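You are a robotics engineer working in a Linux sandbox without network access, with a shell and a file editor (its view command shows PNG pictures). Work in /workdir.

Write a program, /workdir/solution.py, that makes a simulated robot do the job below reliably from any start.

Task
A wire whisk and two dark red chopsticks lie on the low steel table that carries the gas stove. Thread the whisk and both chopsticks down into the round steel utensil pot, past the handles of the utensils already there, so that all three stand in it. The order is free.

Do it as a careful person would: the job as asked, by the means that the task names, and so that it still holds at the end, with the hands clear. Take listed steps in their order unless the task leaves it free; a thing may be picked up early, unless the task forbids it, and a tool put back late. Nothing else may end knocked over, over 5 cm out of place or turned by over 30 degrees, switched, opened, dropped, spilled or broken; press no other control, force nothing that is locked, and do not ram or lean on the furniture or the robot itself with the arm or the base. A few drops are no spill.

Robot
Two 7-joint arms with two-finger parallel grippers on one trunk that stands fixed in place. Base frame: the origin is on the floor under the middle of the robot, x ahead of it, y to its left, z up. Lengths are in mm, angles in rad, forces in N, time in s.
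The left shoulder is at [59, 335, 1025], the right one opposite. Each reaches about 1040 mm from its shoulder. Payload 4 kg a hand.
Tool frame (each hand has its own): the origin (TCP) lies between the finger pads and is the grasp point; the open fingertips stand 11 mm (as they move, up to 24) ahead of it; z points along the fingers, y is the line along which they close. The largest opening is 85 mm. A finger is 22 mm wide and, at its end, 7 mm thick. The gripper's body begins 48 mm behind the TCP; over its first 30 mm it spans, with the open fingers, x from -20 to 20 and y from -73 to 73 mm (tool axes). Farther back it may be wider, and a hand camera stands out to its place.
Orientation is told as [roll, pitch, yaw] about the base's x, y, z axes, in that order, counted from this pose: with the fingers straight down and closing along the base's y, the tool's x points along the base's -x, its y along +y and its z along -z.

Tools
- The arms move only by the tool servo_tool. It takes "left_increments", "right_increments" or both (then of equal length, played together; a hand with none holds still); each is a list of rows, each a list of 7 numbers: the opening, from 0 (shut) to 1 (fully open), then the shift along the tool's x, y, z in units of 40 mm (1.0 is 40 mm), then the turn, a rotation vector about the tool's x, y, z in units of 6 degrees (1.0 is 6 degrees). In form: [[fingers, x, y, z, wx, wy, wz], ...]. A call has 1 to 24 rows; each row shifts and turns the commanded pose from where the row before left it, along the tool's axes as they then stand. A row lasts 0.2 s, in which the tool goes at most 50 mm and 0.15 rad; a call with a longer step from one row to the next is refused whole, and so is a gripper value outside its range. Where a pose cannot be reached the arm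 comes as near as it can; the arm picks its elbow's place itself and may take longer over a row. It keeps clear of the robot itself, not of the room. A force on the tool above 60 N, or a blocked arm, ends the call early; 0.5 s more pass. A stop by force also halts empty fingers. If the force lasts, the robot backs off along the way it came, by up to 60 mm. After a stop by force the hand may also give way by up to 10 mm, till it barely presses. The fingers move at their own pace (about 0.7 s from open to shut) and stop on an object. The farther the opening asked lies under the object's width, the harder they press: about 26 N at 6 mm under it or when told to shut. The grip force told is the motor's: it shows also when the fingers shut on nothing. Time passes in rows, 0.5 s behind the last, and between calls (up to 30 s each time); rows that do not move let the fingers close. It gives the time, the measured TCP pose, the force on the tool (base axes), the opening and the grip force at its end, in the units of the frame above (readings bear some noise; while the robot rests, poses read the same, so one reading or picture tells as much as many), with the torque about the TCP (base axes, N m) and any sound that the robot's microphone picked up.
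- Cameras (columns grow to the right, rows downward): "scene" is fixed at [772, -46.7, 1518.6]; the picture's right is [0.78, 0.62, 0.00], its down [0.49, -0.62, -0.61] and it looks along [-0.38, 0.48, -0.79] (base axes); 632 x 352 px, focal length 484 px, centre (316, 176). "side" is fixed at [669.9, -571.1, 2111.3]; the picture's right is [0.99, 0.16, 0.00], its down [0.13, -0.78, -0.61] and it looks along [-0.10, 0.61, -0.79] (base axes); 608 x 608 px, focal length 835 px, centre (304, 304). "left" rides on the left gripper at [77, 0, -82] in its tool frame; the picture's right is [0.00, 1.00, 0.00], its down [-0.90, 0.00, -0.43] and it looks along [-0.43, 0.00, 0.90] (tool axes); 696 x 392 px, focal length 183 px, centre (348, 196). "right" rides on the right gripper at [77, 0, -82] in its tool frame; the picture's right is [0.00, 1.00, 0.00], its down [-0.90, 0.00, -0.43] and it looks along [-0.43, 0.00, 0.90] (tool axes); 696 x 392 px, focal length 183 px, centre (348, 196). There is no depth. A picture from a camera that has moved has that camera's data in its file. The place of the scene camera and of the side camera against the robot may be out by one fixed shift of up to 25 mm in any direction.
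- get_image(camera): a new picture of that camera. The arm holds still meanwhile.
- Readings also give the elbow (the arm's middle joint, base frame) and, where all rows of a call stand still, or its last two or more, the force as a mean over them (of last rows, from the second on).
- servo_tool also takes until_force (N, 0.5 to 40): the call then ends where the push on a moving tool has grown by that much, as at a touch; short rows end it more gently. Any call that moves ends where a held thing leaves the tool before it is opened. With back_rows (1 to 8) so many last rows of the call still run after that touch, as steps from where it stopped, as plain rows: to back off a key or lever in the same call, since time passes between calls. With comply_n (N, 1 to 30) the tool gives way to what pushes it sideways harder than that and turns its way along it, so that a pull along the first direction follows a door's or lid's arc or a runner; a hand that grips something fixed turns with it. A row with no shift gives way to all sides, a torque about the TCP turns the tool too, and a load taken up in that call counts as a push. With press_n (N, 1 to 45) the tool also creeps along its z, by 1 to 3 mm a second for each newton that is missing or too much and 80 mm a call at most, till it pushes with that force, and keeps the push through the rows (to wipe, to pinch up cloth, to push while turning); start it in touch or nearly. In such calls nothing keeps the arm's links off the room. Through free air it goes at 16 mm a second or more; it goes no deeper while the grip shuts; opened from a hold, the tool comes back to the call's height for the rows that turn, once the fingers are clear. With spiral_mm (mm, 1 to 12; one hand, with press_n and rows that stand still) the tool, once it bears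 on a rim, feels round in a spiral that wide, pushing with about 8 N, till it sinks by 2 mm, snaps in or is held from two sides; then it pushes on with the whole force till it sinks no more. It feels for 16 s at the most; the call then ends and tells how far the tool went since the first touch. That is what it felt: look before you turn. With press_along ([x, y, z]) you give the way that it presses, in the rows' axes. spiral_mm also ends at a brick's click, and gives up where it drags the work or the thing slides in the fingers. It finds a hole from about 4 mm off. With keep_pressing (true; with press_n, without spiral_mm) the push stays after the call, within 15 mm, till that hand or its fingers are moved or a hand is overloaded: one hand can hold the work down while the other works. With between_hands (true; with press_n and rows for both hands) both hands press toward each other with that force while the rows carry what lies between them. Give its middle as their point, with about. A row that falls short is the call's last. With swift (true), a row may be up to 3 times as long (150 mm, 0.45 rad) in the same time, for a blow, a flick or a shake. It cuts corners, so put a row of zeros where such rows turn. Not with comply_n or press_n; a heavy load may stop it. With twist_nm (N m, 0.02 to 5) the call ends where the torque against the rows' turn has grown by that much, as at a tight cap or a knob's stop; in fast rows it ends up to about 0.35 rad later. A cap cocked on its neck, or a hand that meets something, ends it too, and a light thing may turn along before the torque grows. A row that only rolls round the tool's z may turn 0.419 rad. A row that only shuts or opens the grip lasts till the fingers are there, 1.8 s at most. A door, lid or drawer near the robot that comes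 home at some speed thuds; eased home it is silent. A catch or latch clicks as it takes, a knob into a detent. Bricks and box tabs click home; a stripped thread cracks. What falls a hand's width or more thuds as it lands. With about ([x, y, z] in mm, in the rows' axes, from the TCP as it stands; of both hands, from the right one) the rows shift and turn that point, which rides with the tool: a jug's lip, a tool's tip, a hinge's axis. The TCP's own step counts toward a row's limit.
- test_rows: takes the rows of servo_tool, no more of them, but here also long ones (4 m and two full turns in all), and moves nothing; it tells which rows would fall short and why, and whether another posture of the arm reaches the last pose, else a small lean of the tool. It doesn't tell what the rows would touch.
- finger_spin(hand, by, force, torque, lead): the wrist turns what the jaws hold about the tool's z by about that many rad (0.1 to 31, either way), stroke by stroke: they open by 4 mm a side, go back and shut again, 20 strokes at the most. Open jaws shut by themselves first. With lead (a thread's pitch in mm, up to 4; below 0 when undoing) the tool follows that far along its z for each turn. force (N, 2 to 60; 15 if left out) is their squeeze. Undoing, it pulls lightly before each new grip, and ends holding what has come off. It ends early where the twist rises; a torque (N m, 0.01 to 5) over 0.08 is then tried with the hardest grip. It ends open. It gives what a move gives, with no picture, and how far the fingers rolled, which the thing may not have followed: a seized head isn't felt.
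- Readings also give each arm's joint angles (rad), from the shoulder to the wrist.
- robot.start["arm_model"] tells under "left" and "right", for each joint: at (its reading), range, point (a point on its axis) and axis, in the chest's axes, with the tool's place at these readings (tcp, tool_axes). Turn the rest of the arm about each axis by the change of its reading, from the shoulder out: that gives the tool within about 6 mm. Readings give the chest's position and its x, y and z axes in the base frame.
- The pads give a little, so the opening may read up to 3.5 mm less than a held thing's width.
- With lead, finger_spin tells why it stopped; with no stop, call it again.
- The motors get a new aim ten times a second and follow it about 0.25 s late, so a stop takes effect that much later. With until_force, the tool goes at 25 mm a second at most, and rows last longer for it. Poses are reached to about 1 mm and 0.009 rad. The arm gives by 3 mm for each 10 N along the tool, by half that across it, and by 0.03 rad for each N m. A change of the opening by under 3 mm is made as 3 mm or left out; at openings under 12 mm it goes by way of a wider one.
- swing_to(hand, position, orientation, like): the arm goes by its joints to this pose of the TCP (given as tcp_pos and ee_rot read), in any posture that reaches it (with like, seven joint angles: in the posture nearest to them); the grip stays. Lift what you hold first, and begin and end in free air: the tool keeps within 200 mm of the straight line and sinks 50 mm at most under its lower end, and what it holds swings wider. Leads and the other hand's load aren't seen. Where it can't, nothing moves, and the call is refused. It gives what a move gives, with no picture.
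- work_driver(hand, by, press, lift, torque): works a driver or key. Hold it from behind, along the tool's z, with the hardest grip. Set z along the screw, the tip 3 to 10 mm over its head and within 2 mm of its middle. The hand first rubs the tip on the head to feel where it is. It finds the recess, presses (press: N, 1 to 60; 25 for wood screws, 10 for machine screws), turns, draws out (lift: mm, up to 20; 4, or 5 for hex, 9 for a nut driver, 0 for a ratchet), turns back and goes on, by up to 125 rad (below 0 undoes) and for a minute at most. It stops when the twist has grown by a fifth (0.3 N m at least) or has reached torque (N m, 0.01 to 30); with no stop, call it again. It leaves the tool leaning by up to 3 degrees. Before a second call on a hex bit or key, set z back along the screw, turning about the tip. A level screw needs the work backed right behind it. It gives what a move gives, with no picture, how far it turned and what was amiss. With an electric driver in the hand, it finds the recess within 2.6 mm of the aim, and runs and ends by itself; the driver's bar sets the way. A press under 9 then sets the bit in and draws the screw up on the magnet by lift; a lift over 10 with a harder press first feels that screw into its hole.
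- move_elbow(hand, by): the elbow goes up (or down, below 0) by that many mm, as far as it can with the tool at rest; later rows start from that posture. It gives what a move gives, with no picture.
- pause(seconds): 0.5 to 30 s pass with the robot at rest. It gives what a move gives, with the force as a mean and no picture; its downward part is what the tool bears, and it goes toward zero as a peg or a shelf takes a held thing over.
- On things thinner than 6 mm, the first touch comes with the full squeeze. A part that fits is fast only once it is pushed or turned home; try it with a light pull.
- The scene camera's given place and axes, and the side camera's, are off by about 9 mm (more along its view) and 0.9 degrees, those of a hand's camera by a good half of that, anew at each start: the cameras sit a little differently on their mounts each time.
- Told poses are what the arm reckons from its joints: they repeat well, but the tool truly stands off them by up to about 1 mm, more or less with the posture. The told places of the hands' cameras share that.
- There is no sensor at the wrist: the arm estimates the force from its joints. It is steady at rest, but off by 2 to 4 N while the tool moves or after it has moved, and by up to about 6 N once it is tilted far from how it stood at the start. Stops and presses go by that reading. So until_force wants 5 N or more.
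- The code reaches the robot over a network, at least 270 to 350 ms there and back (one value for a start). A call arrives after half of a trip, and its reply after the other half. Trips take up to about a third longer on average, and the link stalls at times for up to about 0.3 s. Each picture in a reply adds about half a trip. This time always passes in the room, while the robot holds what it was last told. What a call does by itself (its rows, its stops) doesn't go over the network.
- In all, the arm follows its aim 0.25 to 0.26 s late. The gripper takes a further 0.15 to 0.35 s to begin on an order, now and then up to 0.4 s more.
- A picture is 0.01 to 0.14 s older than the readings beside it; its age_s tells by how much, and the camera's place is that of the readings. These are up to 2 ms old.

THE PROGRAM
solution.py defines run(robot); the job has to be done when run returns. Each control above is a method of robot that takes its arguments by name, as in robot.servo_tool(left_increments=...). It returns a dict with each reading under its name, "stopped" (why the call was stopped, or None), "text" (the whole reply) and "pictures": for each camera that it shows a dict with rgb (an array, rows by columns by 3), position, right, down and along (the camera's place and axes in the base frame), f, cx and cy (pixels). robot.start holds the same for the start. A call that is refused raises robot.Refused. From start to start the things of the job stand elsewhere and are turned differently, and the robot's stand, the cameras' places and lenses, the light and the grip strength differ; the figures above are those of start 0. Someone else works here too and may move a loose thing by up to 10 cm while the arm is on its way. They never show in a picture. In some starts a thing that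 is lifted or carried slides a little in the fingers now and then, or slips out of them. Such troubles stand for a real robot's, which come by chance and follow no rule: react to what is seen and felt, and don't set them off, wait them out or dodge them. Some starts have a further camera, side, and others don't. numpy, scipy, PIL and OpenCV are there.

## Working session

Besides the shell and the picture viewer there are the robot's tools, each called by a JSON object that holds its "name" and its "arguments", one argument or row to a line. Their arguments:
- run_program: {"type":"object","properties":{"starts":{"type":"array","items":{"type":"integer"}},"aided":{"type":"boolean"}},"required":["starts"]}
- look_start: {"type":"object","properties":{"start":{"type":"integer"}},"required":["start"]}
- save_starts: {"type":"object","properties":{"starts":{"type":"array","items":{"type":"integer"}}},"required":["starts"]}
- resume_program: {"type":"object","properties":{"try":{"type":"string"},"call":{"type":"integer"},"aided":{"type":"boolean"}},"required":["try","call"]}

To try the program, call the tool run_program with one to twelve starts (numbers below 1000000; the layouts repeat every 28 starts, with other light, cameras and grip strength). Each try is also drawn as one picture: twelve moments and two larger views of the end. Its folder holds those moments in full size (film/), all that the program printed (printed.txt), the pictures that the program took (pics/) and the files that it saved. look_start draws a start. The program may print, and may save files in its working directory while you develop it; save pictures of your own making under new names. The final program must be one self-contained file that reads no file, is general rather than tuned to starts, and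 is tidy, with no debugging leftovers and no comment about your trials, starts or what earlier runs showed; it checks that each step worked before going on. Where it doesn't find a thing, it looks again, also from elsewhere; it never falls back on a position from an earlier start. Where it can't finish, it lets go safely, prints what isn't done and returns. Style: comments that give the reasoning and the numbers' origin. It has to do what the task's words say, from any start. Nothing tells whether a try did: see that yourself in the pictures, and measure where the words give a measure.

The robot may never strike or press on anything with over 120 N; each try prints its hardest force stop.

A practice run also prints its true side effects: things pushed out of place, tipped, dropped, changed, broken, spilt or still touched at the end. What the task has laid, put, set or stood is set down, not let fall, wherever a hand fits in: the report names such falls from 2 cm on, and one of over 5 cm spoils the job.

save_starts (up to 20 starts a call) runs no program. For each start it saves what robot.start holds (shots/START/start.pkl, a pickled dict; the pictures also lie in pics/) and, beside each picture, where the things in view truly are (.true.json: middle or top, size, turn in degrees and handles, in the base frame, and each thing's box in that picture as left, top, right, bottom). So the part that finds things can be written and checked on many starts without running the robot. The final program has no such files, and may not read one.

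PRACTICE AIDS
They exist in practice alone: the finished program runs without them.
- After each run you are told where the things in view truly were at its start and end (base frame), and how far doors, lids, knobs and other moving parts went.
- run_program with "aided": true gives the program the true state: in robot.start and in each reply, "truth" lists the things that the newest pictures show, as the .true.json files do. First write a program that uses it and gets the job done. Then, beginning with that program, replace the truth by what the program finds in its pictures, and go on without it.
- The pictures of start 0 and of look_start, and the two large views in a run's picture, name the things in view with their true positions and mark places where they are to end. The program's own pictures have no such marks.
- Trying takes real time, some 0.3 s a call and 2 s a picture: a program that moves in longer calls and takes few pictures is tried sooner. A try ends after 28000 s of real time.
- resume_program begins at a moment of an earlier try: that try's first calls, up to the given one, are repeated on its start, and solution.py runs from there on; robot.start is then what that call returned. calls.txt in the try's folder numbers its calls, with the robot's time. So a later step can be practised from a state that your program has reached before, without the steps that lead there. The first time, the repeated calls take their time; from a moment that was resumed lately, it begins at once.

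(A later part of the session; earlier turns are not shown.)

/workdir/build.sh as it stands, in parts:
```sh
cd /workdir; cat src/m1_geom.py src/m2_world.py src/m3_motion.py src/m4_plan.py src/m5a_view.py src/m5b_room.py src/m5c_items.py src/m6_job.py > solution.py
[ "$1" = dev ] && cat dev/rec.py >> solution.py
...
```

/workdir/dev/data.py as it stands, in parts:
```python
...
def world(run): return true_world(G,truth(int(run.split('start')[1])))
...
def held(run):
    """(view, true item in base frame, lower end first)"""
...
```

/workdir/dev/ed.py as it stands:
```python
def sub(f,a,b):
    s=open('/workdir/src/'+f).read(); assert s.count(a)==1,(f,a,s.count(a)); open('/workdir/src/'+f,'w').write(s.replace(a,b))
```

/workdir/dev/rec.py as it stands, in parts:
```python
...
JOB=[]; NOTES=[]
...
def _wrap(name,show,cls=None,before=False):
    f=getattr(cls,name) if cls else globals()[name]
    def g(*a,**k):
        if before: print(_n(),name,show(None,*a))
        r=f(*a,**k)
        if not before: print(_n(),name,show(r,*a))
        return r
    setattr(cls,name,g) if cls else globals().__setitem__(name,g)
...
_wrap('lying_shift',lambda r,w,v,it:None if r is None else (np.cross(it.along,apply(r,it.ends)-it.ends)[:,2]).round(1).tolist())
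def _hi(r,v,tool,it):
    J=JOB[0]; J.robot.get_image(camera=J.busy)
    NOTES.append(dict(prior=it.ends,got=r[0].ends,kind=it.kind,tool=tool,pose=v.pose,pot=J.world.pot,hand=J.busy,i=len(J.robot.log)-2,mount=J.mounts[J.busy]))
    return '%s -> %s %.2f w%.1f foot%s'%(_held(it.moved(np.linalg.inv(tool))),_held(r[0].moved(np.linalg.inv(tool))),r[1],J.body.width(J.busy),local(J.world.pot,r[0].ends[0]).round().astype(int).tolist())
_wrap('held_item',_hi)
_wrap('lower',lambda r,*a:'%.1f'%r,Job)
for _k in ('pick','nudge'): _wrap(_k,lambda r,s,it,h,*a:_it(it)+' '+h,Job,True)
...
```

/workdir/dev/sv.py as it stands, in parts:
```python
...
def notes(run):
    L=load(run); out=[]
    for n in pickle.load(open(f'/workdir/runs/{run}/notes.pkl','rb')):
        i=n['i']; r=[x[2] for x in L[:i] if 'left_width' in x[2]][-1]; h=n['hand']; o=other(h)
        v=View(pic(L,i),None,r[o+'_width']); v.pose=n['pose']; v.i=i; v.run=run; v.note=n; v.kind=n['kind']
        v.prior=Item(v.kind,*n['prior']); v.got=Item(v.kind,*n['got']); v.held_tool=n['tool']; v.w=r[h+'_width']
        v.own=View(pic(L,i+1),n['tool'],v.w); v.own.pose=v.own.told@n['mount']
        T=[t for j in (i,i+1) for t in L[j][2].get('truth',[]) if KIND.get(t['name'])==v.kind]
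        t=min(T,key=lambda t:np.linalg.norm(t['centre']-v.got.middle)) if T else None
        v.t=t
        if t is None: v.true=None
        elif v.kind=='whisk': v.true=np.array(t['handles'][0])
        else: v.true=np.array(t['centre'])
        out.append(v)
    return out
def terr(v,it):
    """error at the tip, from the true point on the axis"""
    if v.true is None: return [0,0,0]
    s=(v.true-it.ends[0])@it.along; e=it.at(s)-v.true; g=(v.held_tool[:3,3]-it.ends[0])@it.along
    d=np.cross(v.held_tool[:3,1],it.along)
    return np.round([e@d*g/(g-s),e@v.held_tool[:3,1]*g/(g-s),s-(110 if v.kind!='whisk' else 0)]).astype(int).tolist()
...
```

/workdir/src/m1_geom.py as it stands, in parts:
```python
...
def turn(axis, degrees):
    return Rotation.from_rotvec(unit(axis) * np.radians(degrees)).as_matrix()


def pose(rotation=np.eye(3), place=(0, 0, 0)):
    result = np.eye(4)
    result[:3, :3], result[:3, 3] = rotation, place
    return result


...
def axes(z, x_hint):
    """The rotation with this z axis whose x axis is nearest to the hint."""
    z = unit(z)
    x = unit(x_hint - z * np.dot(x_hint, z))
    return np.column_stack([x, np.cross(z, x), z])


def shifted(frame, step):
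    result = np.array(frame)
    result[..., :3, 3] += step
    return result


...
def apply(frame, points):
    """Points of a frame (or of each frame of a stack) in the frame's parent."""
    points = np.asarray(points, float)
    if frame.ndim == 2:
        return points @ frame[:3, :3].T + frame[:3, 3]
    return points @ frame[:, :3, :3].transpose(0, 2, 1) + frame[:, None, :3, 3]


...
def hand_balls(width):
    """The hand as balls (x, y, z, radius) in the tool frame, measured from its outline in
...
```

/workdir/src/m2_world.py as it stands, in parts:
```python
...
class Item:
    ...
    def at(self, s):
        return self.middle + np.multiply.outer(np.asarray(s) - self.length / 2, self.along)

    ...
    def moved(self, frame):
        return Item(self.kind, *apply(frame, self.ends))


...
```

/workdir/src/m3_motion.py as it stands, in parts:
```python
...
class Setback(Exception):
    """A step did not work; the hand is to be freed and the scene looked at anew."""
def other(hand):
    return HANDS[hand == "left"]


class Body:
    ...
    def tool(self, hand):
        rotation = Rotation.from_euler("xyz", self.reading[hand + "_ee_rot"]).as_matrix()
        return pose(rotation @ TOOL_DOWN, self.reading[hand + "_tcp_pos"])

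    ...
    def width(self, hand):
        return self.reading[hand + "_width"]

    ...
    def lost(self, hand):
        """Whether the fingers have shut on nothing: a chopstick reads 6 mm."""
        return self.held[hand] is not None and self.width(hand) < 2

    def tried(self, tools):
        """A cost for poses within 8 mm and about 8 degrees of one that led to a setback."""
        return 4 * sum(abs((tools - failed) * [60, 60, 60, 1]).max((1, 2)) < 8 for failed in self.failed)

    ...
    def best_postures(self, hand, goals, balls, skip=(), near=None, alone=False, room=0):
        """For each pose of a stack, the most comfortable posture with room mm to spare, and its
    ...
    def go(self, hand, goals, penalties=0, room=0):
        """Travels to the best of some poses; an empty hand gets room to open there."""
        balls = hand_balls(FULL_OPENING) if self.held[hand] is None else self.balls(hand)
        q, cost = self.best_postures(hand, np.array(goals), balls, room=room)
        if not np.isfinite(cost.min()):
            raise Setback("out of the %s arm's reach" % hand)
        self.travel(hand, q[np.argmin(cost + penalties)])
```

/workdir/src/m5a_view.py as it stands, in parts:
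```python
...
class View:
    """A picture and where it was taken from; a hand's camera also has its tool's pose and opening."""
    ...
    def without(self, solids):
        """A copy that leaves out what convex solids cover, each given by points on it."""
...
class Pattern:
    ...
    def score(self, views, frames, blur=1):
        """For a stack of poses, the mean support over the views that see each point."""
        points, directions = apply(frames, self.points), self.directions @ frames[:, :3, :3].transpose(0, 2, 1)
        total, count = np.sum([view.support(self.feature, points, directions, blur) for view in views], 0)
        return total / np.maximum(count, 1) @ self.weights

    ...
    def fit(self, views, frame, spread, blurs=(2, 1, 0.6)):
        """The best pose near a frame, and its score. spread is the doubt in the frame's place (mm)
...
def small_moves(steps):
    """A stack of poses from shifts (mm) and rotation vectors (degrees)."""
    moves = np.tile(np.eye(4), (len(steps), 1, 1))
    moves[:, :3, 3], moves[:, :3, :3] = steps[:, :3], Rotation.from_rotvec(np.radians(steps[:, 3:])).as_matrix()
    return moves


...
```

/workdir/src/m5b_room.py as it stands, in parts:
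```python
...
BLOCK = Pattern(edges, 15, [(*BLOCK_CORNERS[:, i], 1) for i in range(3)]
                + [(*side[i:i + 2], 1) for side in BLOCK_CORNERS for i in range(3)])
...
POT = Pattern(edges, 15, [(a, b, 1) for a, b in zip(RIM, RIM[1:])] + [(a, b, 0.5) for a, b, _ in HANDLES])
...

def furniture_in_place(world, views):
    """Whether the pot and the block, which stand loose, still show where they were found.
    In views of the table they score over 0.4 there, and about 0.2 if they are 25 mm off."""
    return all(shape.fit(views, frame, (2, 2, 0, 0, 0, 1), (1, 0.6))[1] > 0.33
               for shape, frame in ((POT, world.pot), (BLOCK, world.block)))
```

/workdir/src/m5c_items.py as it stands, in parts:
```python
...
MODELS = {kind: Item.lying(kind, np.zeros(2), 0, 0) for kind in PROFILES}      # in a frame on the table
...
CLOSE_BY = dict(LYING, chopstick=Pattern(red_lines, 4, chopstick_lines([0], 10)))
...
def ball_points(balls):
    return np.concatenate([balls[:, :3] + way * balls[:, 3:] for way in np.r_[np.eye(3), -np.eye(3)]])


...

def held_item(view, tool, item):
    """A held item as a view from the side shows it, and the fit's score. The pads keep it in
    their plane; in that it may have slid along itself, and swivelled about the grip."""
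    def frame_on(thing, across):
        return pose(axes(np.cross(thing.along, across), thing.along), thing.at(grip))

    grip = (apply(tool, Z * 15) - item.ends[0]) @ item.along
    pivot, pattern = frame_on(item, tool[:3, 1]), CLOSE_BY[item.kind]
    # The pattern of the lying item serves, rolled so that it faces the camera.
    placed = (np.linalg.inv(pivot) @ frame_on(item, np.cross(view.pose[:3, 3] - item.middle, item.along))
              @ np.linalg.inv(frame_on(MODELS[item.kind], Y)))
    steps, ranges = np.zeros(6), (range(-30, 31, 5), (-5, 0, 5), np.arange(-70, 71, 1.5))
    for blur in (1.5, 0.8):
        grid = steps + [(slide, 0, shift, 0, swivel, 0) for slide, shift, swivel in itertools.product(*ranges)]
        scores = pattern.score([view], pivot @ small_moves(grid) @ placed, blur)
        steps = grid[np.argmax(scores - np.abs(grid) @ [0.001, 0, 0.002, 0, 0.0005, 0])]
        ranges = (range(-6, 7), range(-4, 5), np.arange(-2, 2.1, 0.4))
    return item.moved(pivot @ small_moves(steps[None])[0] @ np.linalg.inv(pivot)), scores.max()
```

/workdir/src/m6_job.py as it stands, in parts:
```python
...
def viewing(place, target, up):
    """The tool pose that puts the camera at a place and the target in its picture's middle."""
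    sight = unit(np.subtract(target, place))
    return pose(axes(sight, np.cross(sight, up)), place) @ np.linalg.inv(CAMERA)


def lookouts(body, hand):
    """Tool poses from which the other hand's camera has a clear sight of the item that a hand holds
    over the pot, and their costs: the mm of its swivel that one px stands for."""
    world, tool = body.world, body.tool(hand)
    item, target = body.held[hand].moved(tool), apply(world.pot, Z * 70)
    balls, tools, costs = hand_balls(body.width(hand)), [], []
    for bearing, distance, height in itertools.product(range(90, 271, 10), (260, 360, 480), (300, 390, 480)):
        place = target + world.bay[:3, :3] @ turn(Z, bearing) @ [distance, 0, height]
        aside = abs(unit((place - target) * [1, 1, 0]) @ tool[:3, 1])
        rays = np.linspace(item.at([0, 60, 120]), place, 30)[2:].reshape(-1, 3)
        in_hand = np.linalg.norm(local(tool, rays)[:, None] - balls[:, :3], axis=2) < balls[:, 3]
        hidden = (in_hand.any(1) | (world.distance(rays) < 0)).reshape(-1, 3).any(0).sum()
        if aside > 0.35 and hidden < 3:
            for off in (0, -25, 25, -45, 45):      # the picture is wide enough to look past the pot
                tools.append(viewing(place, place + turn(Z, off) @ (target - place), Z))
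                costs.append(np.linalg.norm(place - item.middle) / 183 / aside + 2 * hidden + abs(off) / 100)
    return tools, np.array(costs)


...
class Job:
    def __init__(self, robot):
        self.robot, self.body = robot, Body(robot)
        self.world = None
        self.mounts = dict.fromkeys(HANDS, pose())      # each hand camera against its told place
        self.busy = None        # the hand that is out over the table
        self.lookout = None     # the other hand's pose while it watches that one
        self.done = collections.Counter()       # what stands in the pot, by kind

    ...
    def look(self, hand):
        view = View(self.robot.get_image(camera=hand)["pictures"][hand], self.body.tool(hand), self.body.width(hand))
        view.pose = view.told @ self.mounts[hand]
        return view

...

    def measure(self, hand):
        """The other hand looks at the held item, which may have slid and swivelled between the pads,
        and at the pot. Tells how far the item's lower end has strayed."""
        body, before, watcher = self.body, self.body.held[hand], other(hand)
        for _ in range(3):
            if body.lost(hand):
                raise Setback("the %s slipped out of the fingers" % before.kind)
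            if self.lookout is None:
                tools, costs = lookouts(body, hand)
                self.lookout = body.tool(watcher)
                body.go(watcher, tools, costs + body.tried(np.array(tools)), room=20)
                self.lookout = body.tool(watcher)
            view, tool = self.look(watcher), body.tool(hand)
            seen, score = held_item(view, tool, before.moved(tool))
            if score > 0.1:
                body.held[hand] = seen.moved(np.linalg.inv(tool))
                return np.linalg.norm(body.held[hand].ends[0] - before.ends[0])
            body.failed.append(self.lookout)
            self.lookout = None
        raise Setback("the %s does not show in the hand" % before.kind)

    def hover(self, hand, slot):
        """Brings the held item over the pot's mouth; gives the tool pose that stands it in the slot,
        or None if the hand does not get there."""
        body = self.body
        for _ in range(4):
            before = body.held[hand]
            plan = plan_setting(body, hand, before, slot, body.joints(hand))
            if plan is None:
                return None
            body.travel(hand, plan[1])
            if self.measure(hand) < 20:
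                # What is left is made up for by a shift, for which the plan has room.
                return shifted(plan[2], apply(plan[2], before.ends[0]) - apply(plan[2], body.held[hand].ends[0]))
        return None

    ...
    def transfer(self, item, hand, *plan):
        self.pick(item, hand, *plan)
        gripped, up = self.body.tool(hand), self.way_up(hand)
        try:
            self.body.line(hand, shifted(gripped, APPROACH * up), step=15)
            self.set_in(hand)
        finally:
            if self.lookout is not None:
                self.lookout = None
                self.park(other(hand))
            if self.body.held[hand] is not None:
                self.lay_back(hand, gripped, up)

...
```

```bash
cd /workdir/dev && cat > e1.py <<'E'
from ed import sub
s=open('/workdir/src/m5c_items.py').read()
a=s.index('def held_item(')
s=s[:a]+'''def held_item(view, tool, width, item):
    """A held item as a view from the side shows it, and the fit's score. The pads keep it in
    their plane; in that it may have crept toward the fingertips and swivelled about the grip.
    A slide along itself hardly shows against the pot's dark inside; the floor is felt for instead."""
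    def frame_on(thing, across):
        return pose(axes(np.cross(thing.along, across), thing.along), thing.at(grip))

    grip = (apply(tool, Z * 15) - item.ends[0]) @ item.along
    pivot, pattern = frame_on(item, tool[:3, 1]), CLOSE_BY[item.kind]
    # The pattern of the lying item serves, rolled so that it faces the camera.
    placed = (np.linalg.inv(pivot) @ frame_on(item, np.cross(view.pose[:3, 3] - item.middle, item.along))
              @ np.linalg.inv(frame_on(MODELS[item.kind], Y)))
    fingers = hand_balls(width)[:28]
    view = view.without([apply(tool, ball_points(fingers[fingers[:, 1] * side > 0])) for side in (-1, 1)])
    steps, ranges = np.zeros(6), ((-5, 0, 5), (-5, 0, 5), np.arange(-70, 71, 1.5))
    for blur in (1.5, 0.8):
        grid = steps + [(slide, 0, creep, 0, swivel, 0) for slide, creep, swivel in itertools.product(*ranges)]
        scores = pattern.score([view], pivot @ small_moves(grid) @ placed, blur)
        steps = grid[np.argmax(scores - np.abs(grid) @ [0.001, 0, 0.002, 0, 0.0005, 0])]
        ranges = (range(-4, 5), range(-4, 5), np.arange(-2, 2.1, 0.4))
    steps[0] = 0
    return item.moved(pivot @ small_moves(steps[None])[0] @ np.linalg.inv(pivot)), scores.max()
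'''
open('/workdir/src/m5c_items.py','w').write(s)
E
python e1.py; cat > sv3.py <<'E'
from sv import *
import time
for run in sys.argv[1:]:
    for v in notes(run):
        it,sc=held_item(v,v.held_tool,v.w,v.prior)
        out=[]
        # wrong priors: swivelled by +-30
        for d in (-30,-15,15,30):
            g=apply(v.held_tool,Z*15); M=pose(turn(v.held_tool[:3,1],d),g)@pose(place=-g)
            i2,s2=held_item(v,v.held_tool,v.w,v.prior.moved(M)); out.append(terr(v,i2)[0])
        pot=v.note['pot']
        p0=POT.fit([v],pot,(2,2,0,0,0,1),(1,0.6))[1]
        ps=[POT.fit([v],shifted(pot,turn(Z,a)@[35,0,0]),(2,2,0,0,0,1),(1,0.6))[1] for a in range(0,360,90)]
        print(run[4:],v.i,v.kind[:2],terr(v,v.got),terr(v,it),'%.2f'%sc,out,'pot %.2f %.2f'%(p0,max(ps)))
E
python sv3.py 015_start0 015_start14 015_start15 015_start17
```

```text
start0 200 wh [-6, -2, 69] [-3, -2, 66] 0.24 [-3, -3, -4, -3] pot 0.38 0.12
start0 204 wh [13, -2, 71] [13, -2, 70] 0.23 [12, 14, 14, 13] pot 0.32 0.10
start0 207 wh [-4, -3, 68] [-4, -3, 72] 0.22 [0, -2, -5, 8] pot 0.37 0.12
start0 212 wh [-3, -1, 68] [-3, -1, 67] 0.24 [-3, -3, -3, -2] pot 0.36 0.11
start0 216 wh [-4, -2, 68] [-4, -2, 68] 0.22 [-2, -4, -4, -3] pot 0.33 0.08
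start0 261 ch [6, 1, -3] [7, 1, 0] 0.64 [1, 7, 4, -1] pot 0.33 0.10
start0 265 ch [4, 2, -4] [4, 2, -4] 0.66 [-1, 2, 1, 1] pot 0.35 0.08
start0 341 ch [1, -2, 9] [1, -2, 0] 0.68 [-9, -3, 6, 7] pot 0.30 0.09
start0 345 ch [3, -1, 10] [4, -1, 9] 0.67 [-5, 1, 2, 10] pot 0.30 0.06
start14 99 wh [-3, -3, 75] [-1, -3, 71] 0.23 [1, -3, -1, 2] pot 0.47 0.07
start14 103 wh [-14, -3, 75] [2, -3, 76] 0.21 [2, 3, 2, 1] pot 0.31 0.09
start14 145 ch [-6, 1, -5] [-5, 1, 1] 0.46 [-2, -3, -8, 3] pot 0.47 0.09
start14 149 ch [-3, 0, -7] [-2, 0, -5] 0.41 [-4, -2, -5, -7] pot 0.42 0.05
start14 211 ch [-7, 1, 28] [-5, 1, 0] 0.37 [-3, -4, -5, -6] pot 0.41 0.07
start14 216 ch [-7, 1, 33] [-7, 1, 27] 0.54 [-6, -6, -6, -7] pot 0.46 0.10
start14 220 ch [-4, 1, 29] [-5, 1, 33] 0.51 [-12, -9, -4, -3] pot 0.39 0.08
start15 127 wh [-2, 1, 67] [-2, 1, 68] 0.23 [1, -1, -2, -1] pot 0.49 0.05
start15 131 wh [1, 1, 68] [3, 1, 67] 0.17 [6, 5, -5, -3] pot 0.37 0.08
start15 177 ch [-6, 2, -6] [-5, 2, 1] 0.46 [-3, -3, -6, -9] pot 0.47 0.10
start15 181 ch [-7, 2, -10] [-4, 3, -5] 0.35 [-6, -3, -9, -12] pot 0.38 0.10
start15 248 ch [-2, 2, 25] [-3, 2, 1] 0.47 [-3, -2, -3, 9] pot 0.43 0.09
start15 253 ch [-4, 2, 26] [-2, 2, 27] 0.56 [-6, -3, -2, -1] pot 0.43 0.09
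start15 257 ch [-3, 2, 28] [-3, 2, 25] 0.46 [-8, -3, -1, -2] pot 0.40 0.07
start17 111 wh [-1, -3, 69] [-1, -3, 68] 0.24 [-1, -1, -1, 1] pot 0.48 0.14
start17 115 wh [-7, -4, 67] [-5, -4, 69] 0.22 [-10, -7, -1, 2] pot 0.42 0.11
start17 182 ch [-9, 0, 23] [-2, 0, 0] 0.33 [-7, -7, 5, 10] pot 0.45 0.14
start17 187 ch [-12, 3, 25] [-9, 3, 23] 0.35 [-11, -9, -7, -6] pot 0.43 0.12
start17 191 ch [-11, 1, 28] [-14, 1, 26] 0.36 [-15, -14, -12, -12] pot 0.46 0.15
start17 264 ch [-3, 0, -4] [-2, 0, -1] 0.40 [-2, -2, -5, -3] pot 0.40 0.15
start17 268 ch [-5, 1, -6] [-4, 1, -4] 0.31 [-6, -4, -4, -6] pot 0.33 0.12
```

```bash
cd /workdir/dev && cat > e2.py <<'E'
from ed import sub
s=open('/workdir/src/m6_job.py').read()
a=s.index('    def measure(self, hand):'); b=s.index('    def hover(')
s=s[:a]+'''    def measure(self, hand):
        """The other hand looks at the held item, which may have swivelled between the pads, and at
        the pot, which may have been moved. Tells how far the item's lower end has strayed."""
        body, before, watcher = self.body, self.body.held[hand], other(hand)
        for attempt in range(3):
            if body.lost(hand):
                raise Setback("the %s slipped out of the fingers" % before.kind)
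            if attempt or not self.watching:
                self.watching = True
                tools, costs = lookouts(body, hand)
                try:
                    body.go(watcher, tools, costs + body.tried(tools), room=20)
                except Setback as setback:
                    print("Going on by touch alone: %s." % setback)
                    return 0
            view, tool = self.look(watcher), body.tool(hand)
            seen, score = held_item(view, tool, body.width(hand), before.moved(tool))
            # From here the item scores 0.17 or more; the pot 0.3, and under 0.15 if it is 35 mm off.
            if score > 0.1 and score_in_place(POT, self.world.pot, [view]) > 0.2:
                body.held[hand] = seen.moved(np.linalg.inv(tool))
                return np.linalg.norm(body.held[hand].ends[0] - before.ends[0])
            body.failed.append(body.tool(watcher))
        raise Setback("the %s does not show over the pot" % before.kind)

'''+s[b:]
open('/workdir/src/m6_job.py','w').write(s)
sub('m6_job.py',"        self.lookout = None     # the other hand's pose while it watches that one\n","        self.watching = False   # whether the other hand has come to watch that one\n")
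sub('m6_job.py',"""            if self.lookout is not None:
                self.lookout = None
""","""            if self.watching:
                self.watching = False
""")
sub('m6_job.py',"""        if aside > 0.35 and hidden < 3:
            for off in (0, -25, 25, -45, 45):      # the picture is wide enough to look past the pot
                tools.append(viewing(place, place + turn(Z, off) @ (target - place), Z))
                costs.append(np.linalg.norm(place - item.middle) / 183 / aside + 2 * hidden + abs(off) / 100)
    return tools, np.array(costs)""","""        if aside > 0.35 and hidden < 3:
            for off in (0, -25, 25, -45, 45):      # the picture is wide enough to look past the pot
                tools.append(viewing(place, place + turn(Z, off) @ (target - place), Z))
                costs.append(np.linalg.norm(place - item.middle) / 183 / aside + 2 * hidden + abs(off) / 100)
    return np.reshape(tools, (-1, 4, 4)), np.array(costs)""")
sub('m3_motion.py',"""        q, cost = self.best_postures(hand, np.array(goals), balls, room=room)
        if not np.isfinite(cost.min()):
""","""        q, cost = self.best_postures(hand, np.array(goals), balls, room=room) if len(goals) else ([], [])
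        if not np.isfinite(cost).any():
""")
sub('m5b_room.py','''def furniture_in_place(world, views):''','''def score_in_place(pattern, frame, views):
    return pattern.fit(views, frame, (2, 2, 0, 0, 0, 1), (1, 0.6))[1]


def furniture_in_place(world, views):''')
sub('m5b_room.py','''    return all(shape.fit(views, frame, (2, 2, 0, 0, 0, 1), (1, 0.6))[1] > 0.33
               for shape, frame in ((POT, world.pot), (BLOCK, world.block)))''','''    return min(score_in_place(POT, world.pot, views), score_in_place(BLOCK, world.block, views)) > 0.33''')
s=open('/workdir/dev/rec.py').read()
s=s.replace("def _hi(r,v,tool,it):\n    J=JOB[0]; J.robot.get_image(camera=J.busy)","def _hi(r,v,tool,w,it):\n    J=JOB[0]").replace("i=len(J.robot.log)-2","i=len(J.robot.log)-1")
s=s.replace("_wrap('lower'","_wrap('score_in_place',lambda r,p,f,v:'%.2f'%r)\n_wrap('lower'")
open('/workdir/dev/rec.py','w').write(s)
s=open('/workdir/dev/sv.py').read()
s=s.replace("        v.own=View(pic(L,i+1),n['tool'],v.w); v.own.pose=v.own.told@n['mount']\n","").replace("for j in (i,i+1) for t in L[j][2].get('truth',[])","for t in L[i][2].get('truth',[])")
open('/workdir/dev/sv.py','w').write(s)
E
python e2.py; cd ..; sh build.sh dev; cat dev/fake.py | head -60
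```

```text
1551 solution.py
"""kinematic stand-in: checks the moves of find_room and survey against the true world"""
from data import *
class Kin:
    class Refused(Exception): pass
    def __init__(s,n):
        s.start=Fake(n).start; s.now=dict(s.start); s.true=true_world(G,truth(n)); s.b=Body(s); s.b.world=s.true; s.worst=999; s.n=0
    def put(s,h,qs):
        a=s.b.arms[h]; s.b.reading=s.now
        g=s.b.gap(h,qs,hand_balls(s.now[h+'_width']),alone=True)
        if len(qs)>3: s.worst=min(s.worst,g[2:].min()); (g.min()<15) and print("  call",s.n,h,g.round())
        T=a.forward(qs[-1])[0][0]
        s.now=dict(s.now,stopped=None); s.now[h+'_joint angles']=qs[-1].tolist(); s.now[h+'_tcp_pos']=T[:3,3].tolist(); s.now[h+'_ee_rot']=Rotation.from_matrix(T[:3,:3]@TOOL_DOWN).as_euler('xyz').tolist()
        s.n+=1; return s.now
    def swing_to(s,hand,position,like,orientation): return s.put(hand,np.linspace(s.now[hand+'_joint angles'],like,10))
    def servo_tool(s,**k):
        h='left' if 'left_increments' in k else 'right'; a=s.b.arms[h]; q=np.array(s.now[h+'_joint angles']); T=a.forward(q)[0][0]; qs=[]
        for r in k[h+'_increments']:
            T=T@pose(Rotation.from_rotvec(np.radians(6)*np.array(r[4:])).as_matrix(),40*np.array(r[1:4])); q=a.inverse(T,q,margin=0)[0][0]; qs.append(q)
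        s.now[h+'_width']=r[0]*85
        return s.put(h,np.array(qs))
for n in map(int,sys.argv[1:]):
    r=Kin(n); J=Job(r); t0=time.time(); log=[]
    st=r.start; J.find_bay=lambda: rough_bay([View(p,width=st[c+'_width'] if c in HANDS else None) for c,p in st['pictures'].items()])
    class V: told=pose()
    J.look=lambda h: V()
    def pf(w,v): w.bay,w.block,w.pot=r.true.bay,r.true.block,r.true.pot; return True
    G['place_furniture']=pf; G['mount_error']=lambda v: pose()
    tour=J.tour
    def t(h,stops):
        v=tour(h,stops); log.append('%s%d/%d'%(h[0],len(v),len(stops))); return v
    J.tour=t
    z0=[local(r.true.bay,st[h+'_tcp_pos']).round().astype(int).tolist() for h in HANDS]
    J.find_room()
    for h in J.body.hands: J.tour(h,CORNER_VIEWS)
    J.park(J.busy)
    print(n,z0,J.body.hands,' '.join(log),'worst %.0f'%r.worst,'calls',r.n,'%.0fs'%(time.time()-t0),flush=True)
```

{"name": "run_program", "arguments": {
  "starts": [16,18,19,20,21,22,23,24,25,26,27],
  "aided": true
}}

```text
start 16: the program ran to its end; ended at 650 s after 274 calls; force stops 0; side effects: none; picture: runs/016_start16/film.png
truly, at the start (base frame, mm): whisk middle [679.0, 13.0, 707.0], turned 177.0 degrees; utensil pot top [935.0, -35.0, 684.0], turned 0.0 degrees; red lacquer chopstick middle [656.0, -259.0, 683.0], turned 11.0 degrees; red lacquer chopstick middle [630.0, -170.0, 683.0], turned 0.0 degrees; near burner knob middle [532.0, 245.0, 789.0], turned to 0.0 degrees (shut 0.0, open 160.0); black wok middle [712.0, 186.0, 912.0], turned -132.0 degrees; glass wok lid middle [765.0, 245.0, 984.0], turned 0.0 degrees; steel skimmer middle [916.0, -80.0, 811.0], turned 64.0 degrees; steel ladle middle [932.0, -82.0, 820.0], turned 60.0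 degrees; slotted wooden block middle [845.0, -165.0, 750.0], turned 0.0 degrees
truly, at the end (base frame, mm): whisk middle [935.0, -7.0, 817.0], turned 41.0 degrees; utensil pot top [935.0, -35.0, 684.0], turned 0.0 degrees; red lacquer chopstick middle [904.0, -15.0, 784.0], turned -101.0 degrees; red lacquer chopstick middle [916.0, -23.0, 784.0], turned 70.0 degrees; far burner knob middle [532.0, 580.0, 789.0], turned to 0.0 degrees (shut 0.0, open 160.0)
truly, parts that move: near burner knob turns from 0 (shut) to 160 (open) degrees: 0 at the start, 0 to 0 on the way, 0 at the end; far burner knob turns from 0 (shut) to 160 (open) degrees: 0 at the start, 0 to 0 on the way, 0 at the end; steel worktop first drawer slides from 0 (shut) to 464 (open) mm: 0 at the start, 0 to 0 on the way, 0 at the end; steel worktop first left door turns from 0 (shut) to 92 (open) degrees: 0 at the start, 0 to 0 on the way, 0 at the end

start 18: the program ran to its end; ended at 598 s after 251 calls; force stops 0; side effects: none; picture: runs/016_start18/film.png
truly, at the start (base frame, mm): whisk middle [680.0, -70.0, 707.0], turned 0.0 degrees; red lacquer chopstick middle [672.0, -275.0, 683.0], turned 6.0 degrees; red lacquer chopstick middle [630.0, -170.0, 683.0], turned 0.0 degrees; near burner knob middle [532.0, 245.0, 789.0], turned to 0.0 degrees (shut 0.0, open 160.0); black wok middle [712.0, 186.0, 912.0], turned -132.0 degrees; glass wok lid middle [765.0, 245.0, 984.0], turned 0.0 degrees; steel skimmer middle [916.0, -80.0, 811.0], turned 64.0 degrees; slotted wooden block middle [845.0, -165.0, 750.0], turned 0.0 degrees; steel ladle middle [932.0, -82.0, 820.0], turned 60.0 degrees
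truly, at the end (base frame, mm): whisk middle [937.0, -1.0, 819.0], turned 21.0 degrees; red lacquer chopstick middle [916.0, -14.0, 782.0], turned -114.0 degrees; red lacquer chopstick middle [910.0, -6.0, 783.0], turned -115.0 degrees; far burner knob middle [532.0, 580.0, 789.0], turned to 0.0 degrees (shut 0.0, open 160.0)
truly, parts that move: near burner knob turns from 0 (shut) to 160 (open) degrees: 0 at the start, 0 to 0 on the way, 0 at the end; far burner knob turns from 0 (shut) to 160 (open) degrees: 0 at the start, 0 to 0 on the way, 0 at the end; steel worktop first drawer slides from 0 (shut) to 464 (open) mm: 0 at the start, 0 to 0 on the way, 0 at the end

start 19: the program ran to its end; ended at 627 s after 251 calls; force stops 0; side effects: none; picture: runs/016_start19/film.png
truly, at the start (base frame, mm): whisk middle [693.0, 47.0, 707.0], turned 6.0 degrees; utensil pot top [935.0, 65.0, 684.0], turned 0.0 degrees; red lacquer chopstick middle [701.0, -158.0, 683.0], turned 14.0 degrees; red lacquer chopstick middle [630.0, -70.0, 683.0], turned 0.0 degrees; near burner knob middle [532.0, 345.0, 789.0], turned to 0.0 degrees (shut 0.0, open 160.0); black wok middle [712.0, 286.0, 912.0], turned -132.0 degrees; glass wok lid middle [765.0, 345.0, 984.0], turned 0.0 degrees; slotted wooden block middle [845.0, -65.0, 750.0], turned 0.0 degrees; steel worktop first drawer middle [750.0, -525.0, 648.0], slid to 0.0 (shut 0.0, open 464.0); steel skimmer middle [916.0, 20.0, 811.0], turned 64.0 degrees; steel ladle middle [932.0, 18.0, 820.0], turned 60.0 degrees
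truly, at the end (base frame, mm): whisk middle [935.0, 99.0, 819.0], turned 26.0 degrees; utensil pot top [935.0, 65.0, 684.0], turned 0.0 degrees; red lacquer chopstick middle [913.0, 88.0, 781.0], turned -108.0 degrees; red lacquer chopstick middle [905.0, 93.0, 786.0], turned -113.0 degrees
truly, parts that move: near burner knob turns from 0 (shut) to 160 (open) degrees: 0 at the start, 0 to 0 on the way, 0 at the end; steel worktop first drawer slides from 0 (shut) to 464 (open) mm: 0 at the start, 0 to 0 on the way, 0 at the end

start 20: the program ran to its end; ended at 596 s after 246 calls; force stops 0; side effects: none; picture: runs/016_start20/film.png
truly, at the start (base frame, mm): whisk middle [738.0, 104.0, 707.0], turned 175.0 degrees; red lacquer chopstick middle [680.0, -150.0, 683.0], turned 0.0 degrees; red lacquer chopstick middle [684.0, -51.0, 683.0], turned -33.0 degrees; near burner knob middle [582.0, 345.0, 789.0], turned to 0.0 degrees (shut 0.0, open 160.0); black wok middle [762.0, 286.0, 912.0], turned -132.0 degrees; glass wok lid middle [815.0, 345.0, 984.0], turned 0.0 degrees
truly, at the end (base frame, mm): whisk middle [987.0, 96.0, 819.0], turned 28.0 degrees; red lacquer chopstick middle [962.0, 88.0, 781.0], turned 73.0 degrees; red lacquer chopstick middle [954.0, 94.0, 786.0], turned -115.0 degrees
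truly, parts that move: near burner knob turns from 0 (shut) to 160 (open) degrees: 0 at the start, 0 to 0 on the way, 0 at the end; steel worktop first drawer slides from 0 (shut) to 464 (open) mm: 0 at the start, 0 to 0 on the way, 0 at the end; steel worktop first left door turns from 0 (shut) to 92 (open) degrees: 0 at the start, 0 to 0 on the way, 0 at the end

start 21: the program ran to its end; ended at 901 s after 377 calls; force stops 0; side effects: none; picture: runs/016_start21/film.png
truly, at the start (base frame, mm): whisk middle [675.0, 3.0, 707.0], turned -7.0 degrees; red lacquer chopstick middle [632.0, -274.0, 683.0], turned -171.0 degrees; red lacquer chopstick middle [642.0, -126.0, 683.0], turned 38.0 degrees; black wok middle [712.0, 186.0, 912.0], turned -132.0 degrees; near burner knob middle [532.0, 245.0, 789.0], turned to 0.0 degrees (shut 0.0, open 160.0); glass wok lid middle [765.0, 245.0, 984.0], turned 0.0 degrees; slotted wooden block middle [845.0, -165.0, 750.0], turned 0.0 degrees; steel skimmer middle [916.0, -80.0, 811.0], turned 64.0 degrees
truly, at the end (base frame, mm): whisk middle [933.0, -2.0, 818.0], turned 31.0 degrees; utensil pot top [935.0, -35.0, 684.0], turned 0.0 degrees; red lacquer chopstick middle [906.0, -12.0, 783.0], turned -105.0 degrees; red lacquer chopstick middle [914.0, -19.0, 783.0], turned -109.0 degrees; far burner knob middle [532.0, 580.0, 789.0], turned to 0.0 degrees (shut 0.0, open 160.0)
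truly, parts that move: near burner knob turns from 0 (shut) to 160 (open) degrees: 0 at the start, 0 to 0 on the way, 0 at the end; far burner knob turns from 0 (shut) to 160 (open) degrees: 0 at the start, 0 to 0 on the way, 0 at the end; steel worktop first drawer slides from 0 (shut) to 464 (open) mm: 0 at the start, 0 to 0 on the way, 0 at the end

start 22: the program ran to its end; ended at 558 s after 222 calls; force stops 0; side effects: none; picture: runs/016_start22/film.png
truly, at the start (base frame, mm): whisk middle [703.0, -11.0, 707.0], turned 29.0 degrees; red lacquer chopstick middle [661.0, -262.0, 683.0], turned -18.0 degrees; red lacquer chopstick middle [630.0, -170.0, 683.0], turned 0.0 degrees; near burner knob middle [532.0, 245.0, 789.0], turned to 0.0 degrees (shut 0.0, open 160.0); black wok middle [712.0, 186.0, 912.0], turned -132.0 degrees; glass wok lid middle [765.0, 245.0, 984.0], turned 0.0 degrees
truly, at the end (base frame, mm): whisk middle [938.0, 3.0, 819.0], turned 15.0 degrees; red lacquer chopstick middle [917.0, -15.0, 781.0], turned -115.0 degrees; red lacquer chopstick middle [913.0, -8.0, 782.0], turned -116.0 degrees; far burner knob middle [532.0, 580.0, 789.0], turned to 0.0 degrees (shut 0.0, open 160.0)
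truly, parts that move: near burner knob turns from 0 (shut) to 160 (open) degrees: 0 at the start, 0 to 0 on the way, 0 at the end; far burner knob turns from 0 (shut) to 160 (open) degrees: 0 at the start, 0 to 0 on the way, 0 at the end; steel worktop first drawer slides from 0 (shut) to 464 (open) mm: 0 at the start, 0 to 0 on the way, 0 at the end; steel worktop first left door turns from 0 (shut) to 92 (open) degrees: 0 at the start, 0 to 0 on the way, 0 at the end

start 23: the program ran to its end; ended at 790 s after 315 calls; force stops 0; side effects: none; picture: runs/016_start23/film.png
truly, at the start (base frame, mm): whisk middle [688.0, -2.0, 707.0], turned -179.0 degrees; utensil pot top [935.0, 15.0, 684.0], turned 0.0 degrees; red lacquer chopstick middle [690.0, -224.0, 683.0], turned 178.0 degrees; red lacquer chopstick middle [630.0, -120.0, 683.0], turned 0.0 degrees; near burner knob middle [532.0, 295.0, 789.0], turned to 0.0 degrees (shut 0.0, open 160.0); black wok middle [712.0, 236.0, 912.0], turned -132.0 degrees; glass wok lid middle [765.0, 295.0, 984.0], turned 0.0 degrees; slotted wooden block middle [845.0, -115.0, 750.0], turned 0.0 degrees; steel worktop first drawer middle [750.0, -575.0, 648.0], slid to 0.0 (shut 0.0, open 464.0)
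truly, at the end (base frame, mm): whisk middle [932.0, 51.0, 818.0], turned 26.0 degrees; utensil pot top [935.0, 15.0, 684.0], turned 0.0 degrees; red lacquer chopstick middle [919.0, 29.0, 790.0], turned 48.0 degrees; red lacquer chopstick middle [906.0, 39.0, 783.0], turned -108.0 degrees; far burner knob middle [532.0, 630.0, 789.0], turned to 0.0 degrees (shut 0.0, open 160.0)
truly, parts that move: near burner knob turns from 0 (shut) to 160 (open) degrees: 0 at the start, 0 to 0 on the way, 0 at the end; steel worktop first drawer slides from 0 (shut) to 464 (open) mm: 0 at the start, 0 to 0 on the way, 0 at the end; far burner knob turns from 0 (shut) to 160 (open) degrees: 0 at the start, 0 to 0 on the way, 0 at the end; steel worktop first left door turns from 0 (shut) to 92 (open) degrees: 0 at the start, 0 to 0 on the way, 0 at the end

start 24: the program ran to its end; ended at 548 s after 218 calls; force stops 0; side effects: none; picture: runs/016_start24/film.png
truly, at the start (base frame, mm): whisk middle [692.0, 276.0, 707.0], turned -166.0 degrees; red lacquer chopstick middle [772.0, -10.0, 683.0], turned 168.0 degrees; red lacquer chopstick middle [630.0, 80.0, 683.0], turned 0.0 degrees; black wok middle [712.0, 436.0, 912.0], turned -132.0 degrees; glass wok lid middle [765.0, 495.0, 984.0], turned 0.0 degrees; near burner knob middle [532.0, 495.0, 789.0], turned to 0.0 degrees (shut 0.0, open 160.0); steel skimmer middle [916.0, 170.0, 811.0], turned 64.0 degrees; steel ladle middle [932.0, 168.0, 820.0], turned 60.0 degrees; steel wok turner middle [952.0, 173.0, 826.0], turned 59.0 degrees; slotted wooden block middle [845.0, 85.0, 750.0], turned 0.0 degrees; steel utensil pot middle [935.0, 215.0, 755.0], turned 0.0 degrees; steel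 worktop first drawer middle [750.0, -375.0, 648.0], slid to 0.0 (shut 0.0, open 464.0)
truly, at the end (base frame, mm): whisk middle [934.0, 244.0, 818.0], turned 42.0 degrees; red lacquer chopstick middle [919.0, 229.0, 789.0], turned 60.0 degrees; red lacquer chopstick middle [907.0, 231.0, 781.0], turned -94.0 degrees; near burner knob middle [532.0, 495.0, 789.0], turned to 0.0 degrees (shut 0.0, open 160.0)
truly, parts that move: near burner knob turns from 0 (shut) to 160 (open) degrees: 0 at the start, 0 to 0 on the way, 0 at the end; steel worktop first drawer slides from 0 (shut) to 464 (open) mm: 0 at the start, 0 to 0 on the way, 0 at the end; hood oil tray slides from 0 (shut) to 70 (open) mm: 0 at the start, 0 to 0 on the way, 0 at the end; far burner knob turns from 0 (shut) to 160 (open) degrees: 0 at the start, 0 to 0 on the way, 0 at the end

start 25: the program ran to its end; ended at 611 s after 244 calls; force stops 0; side effects: none; picture: runs/016_start25/film.png
truly, at the start (base frame, mm): whisk middle [695.0, 89.0, 707.0], turned 177.0 degrees; red lacquer chopstick middle [630.0, -150.0, 683.0], turned 0.0 degrees; red lacquer chopstick middle [630.0, -70.0, 683.0], turned 0.0 degrees; near burner knob middle [532.0, 345.0, 789.0], turned to 0.0 degrees (shut 0.0, open 160.0); black wok middle [712.0, 286.0, 912.0], turned -132.0 degrees; glass wok lid middle [765.0, 345.0, 984.0], turned 0.0 degrees; slotted wooden block middle [845.0, -65.0, 750.0], turned 0.0 degrees
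truly, at the end (base frame, mm): whisk middle [938.0, 94.0, 818.0], turned 33.0 degrees; red lacquer chopstick middle [917.0, 80.0, 783.0], turned 65.0 degrees; red lacquer chopstick middle [906.0, 91.0, 784.0], turned -111.0 degrees
truly, parts that move: near burner knob turns from 0 (shut) to 160 (open) degrees: 0 at the start, 0 to 0 on the way, 0 at the end; far burner knob turns from 0 (shut) to 160 (open) degrees: 0 at the start, 0 to 0 on the way, 0 at the end; steel worktop first drawer slides from 0 (shut) to 464 (open) mm: 0 at the start, 0 to 0 on the way, 0 at the end; steel worktop first left door turns from 0 (shut) to 92 (open) degrees: 0 at the start, 0 to 0 on the way, 0 at the end

start 26: the program ran to its end; ended at 624 s after 254 calls; force stops 0; side effects: none; picture: runs/016_start26/film.png
truly, at the start (base frame, mm): whisk middle [652.0, 29.0, 707.0], turned 25.0 degrees; red lacquer chopstick middle [717.0, -222.0, 683.0], turned -177.0 degrees; red lacquer chopstick middle [630.0, -120.0, 683.0], turned 0.0 degrees; near burner knob middle [532.0, 295.0, 789.0], turned to 0.0 degrees (shut 0.0, open 160.0); black wok middle [712.0, 236.0, 912.0], turned -132.0 degrees; glass wok lid middle [765.0, 295.0, 984.0], turned 0.0 degrees; slotted wooden block middle [845.0, -115.0, 750.0], turned 0.0 degrees; steel skimmer middle [916.0, -30.0, 811.0], turned 64.0 degrees; steel ladle middle [932.0, -32.0, 820.0], turned 60.0 degrees
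truly, at the end (base frame, mm): whisk middle [939.0, 48.0, 820.0], turned 19.0 degrees; red lacquer chopstick middle [917.0, 38.0, 782.0], turned 58.0 degrees; red lacquer chopstick middle [913.0, 46.0, 783.0], turned -122.0 degrees; far burner knob middle [532.0, 630.0, 789.0], turned to 0.0 degrees (shut 0.0, open 160.0)
truly, parts that move: near burner knob turns from 0 (shut) to 160 (open) degrees: 0 at the start, 0 to 0 on the way, 0 at the end; far burner knob turns from 0 (shut) to 160 (open) degrees: 0 at the start, 0 to 0 on the way, 0 at the end; steel worktop first drawer slides from 0 (shut) to 464 (open) mm: 0 at the start, 0 to 0 on the way, 0 at the end; steel worktop first left door turns from 0 (shut) to 92 (open) degrees: 0 at the start, 0 to 0 on the way, 0 at the end

start 27: the program ran to its end; ended at 798 s after 328 calls; force stops 0; side effects: none; picture: runs/016_start27/film.png
truly, at the start (base frame, mm): whisk middle [680.0, -20.0, 707.0], turned 0.0 degrees; red lacquer chopstick middle [748.0, -204.0, 683.0], turned 14.0 degrees; red lacquer chopstick middle [630.0, -120.0, 683.0], turned 0.0 degrees; near burner knob middle [532.0, 295.0, 789.0], turned to 0.0 degrees (shut 0.0, open 160.0); black wok middle [712.0, 236.0, 912.0], turned -132.0 degrees; glass wok lid middle [765.0, 295.0, 984.0], turned 0.0 degrees; slotted wooden block middle [845.0, -115.0, 750.0], turned 0.0 degrees; steel worktop first drawer middle [750.0, -575.0, 648.0], slid to 0.0 (shut 0.0, open 464.0); steel skimmer middle [916.0, -30.0, 811.0], turned 64.0 degrees; steel ladle middle [932.0, -32.0, 820.0], turned 60.0 degrees
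truly, at the end (base frame, mm): whisk middle [935.0, 52.0, 819.0], turned 21.0 degrees; red lacquer chopstick middle [913.0, 37.0, 781.0], turned -108.0 degrees; red lacquer chopstick middle [905.0, 43.0, 785.0], turned -114.0 degrees; far burner knob middle [532.0, 630.0, 789.0], turned to 0.0 degrees (shut 0.0, open 160.0)
truly, parts that move: near burner knob turns from 0 (shut) to 160 (open) degrees: 0 at the start, 0 to 0 on the way, 0 at the end; steel worktop first drawer slides from 0 (shut) to 464 (open) mm: 0 at the start, 0 to 0 on the way, 0 at the end; far burner knob turns from 0 (shut) to 160 (open) degrees: 0 at the start, 0 to 0 on the way, 0 at the end; steel worktop first left door turns from 0 (shut) to 92 (open) degrees: 0 at the start, 0 to 0 on the way, 0 at the end
```

```bash
cd /workdir && cat > dev/sm.sh <<'E'
for d in /workdir/runs/$1_start*; do echo "$(basename $d): $(grep -E 'lower|Looking|nudge|lay_back|Going|stays|Stopped|Not set|All three|Trace|Error|calls' $d/trace.txt | sed -e 's/^#[0-9]* //' -e 's/All three stand in the pot./OK/' | cut -c1-90 | tr '\n' '|')"; done
E
sh dev/sm.sh 016; grep -h held_item runs/016_*/trace.txt | awk '{print $(NF-4)}' | sort -n | head -8 | tr '\n' ' '; echo; grep -h score_in runs/016_*/trace.txt | awk '{print $NF}' | sort -n | head -8 | tr '\n' ' '
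```

```text
016_start16: lower -11.4|lay_back |Looking again: a swing ended early: stopped (right hand): the held thing left the tool; th|lower -0.4|nudge ch[[49, 21], [265, 64]] right|lower 0.6|OK|calls 275 t 650.1 cpu 59|
016_start18: lower -2.1|lower 0.3|nudge ch[[63, 14], [281, 37]] right|lower -0.0|OK|calls 251 t 598.0 cpu 56|
016_start19: lower -3.3|lower 1.6|nudge ch[[95, 15], [309, 69]] right|lower -0.8|OK|calls 252 t 626.4 cpu 56|
016_start20: lower -4.1|lower 0.1|nudge ch[[20, 49], [240, 50]] right|lower 0.1|OK|calls 247 t 595.7 cpu 58|
016_start21: lay_back |Looking again: no clear way for the right arm.|lower -4.4|lower -1.9|nudge ch[[21, 8], [239, 43]] right|Looking again: the table is not where it was seen.|nudge ch[[22, 8], [239, 43]] right|Looking again: the chopstick is no longer where it was.|nudge ch[[21, 8], [238, 43]] right|Looking again: the table is not where it was seen.|nudge ch[[21, 8], [238, 43]] right|Looking again: the table is not where it was seen.|nudge ch[[21, 8], [238, 43]] right|lower -3.2|OK|calls 378 t 900.6 cpu 89|
016_start22: lower -2.0|lower 3.6|lower 1.5|OK|calls 222 t 557.8 cpu 53|
016_start23: Looking again: the whisk is no longer where it was.|lay_back |Looking again: a swing ended early: stopped (right hand): the held thing left the tool; th|lay_back |Looking again: a swing ended early: stopped (right hand): the held thing left the tool; th|lower -17.6|lower 1.0|nudge ch[[300, 22], [81, 29]] right|lower 1.2|OK|calls 316 t 790.1 cpu 76|
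016_start24: lower -5.9|lower -0.2|lower 1.1|OK|calls 219 t 548.2 cpu 52|
016_start25: lower -3.9|lower 0.0|nudge ch[[20, 50], [240, 50]] right|lower -0.1|OK|calls 245 t 610.5 cpu 56|
016_start26: lower -1.3|lower 0.6|nudge ch[[107, 23], [326, 34]] right|lower 0.5|OK|calls 254 t 623.5 cpu 59|
016_start27: lay_back |Looking again: a swing ended early: the hand is empty.|lower -9.9|lay_back |Looking again: a swing ended early: the hand is empty.|lower -0.9|nudge ch[[144, 20], [357, 72]] right|nudge ch[[170, 9], [384, 60]] right|lower 1.4|OK|calls 329 t 797.4 cpu 70|
0.14 0.14 0.14 0.14 0.17 0.18 0.18 0.18 
0.15 0.18 0.20 0.21 0.21 0.21 0.22 0.22 
```

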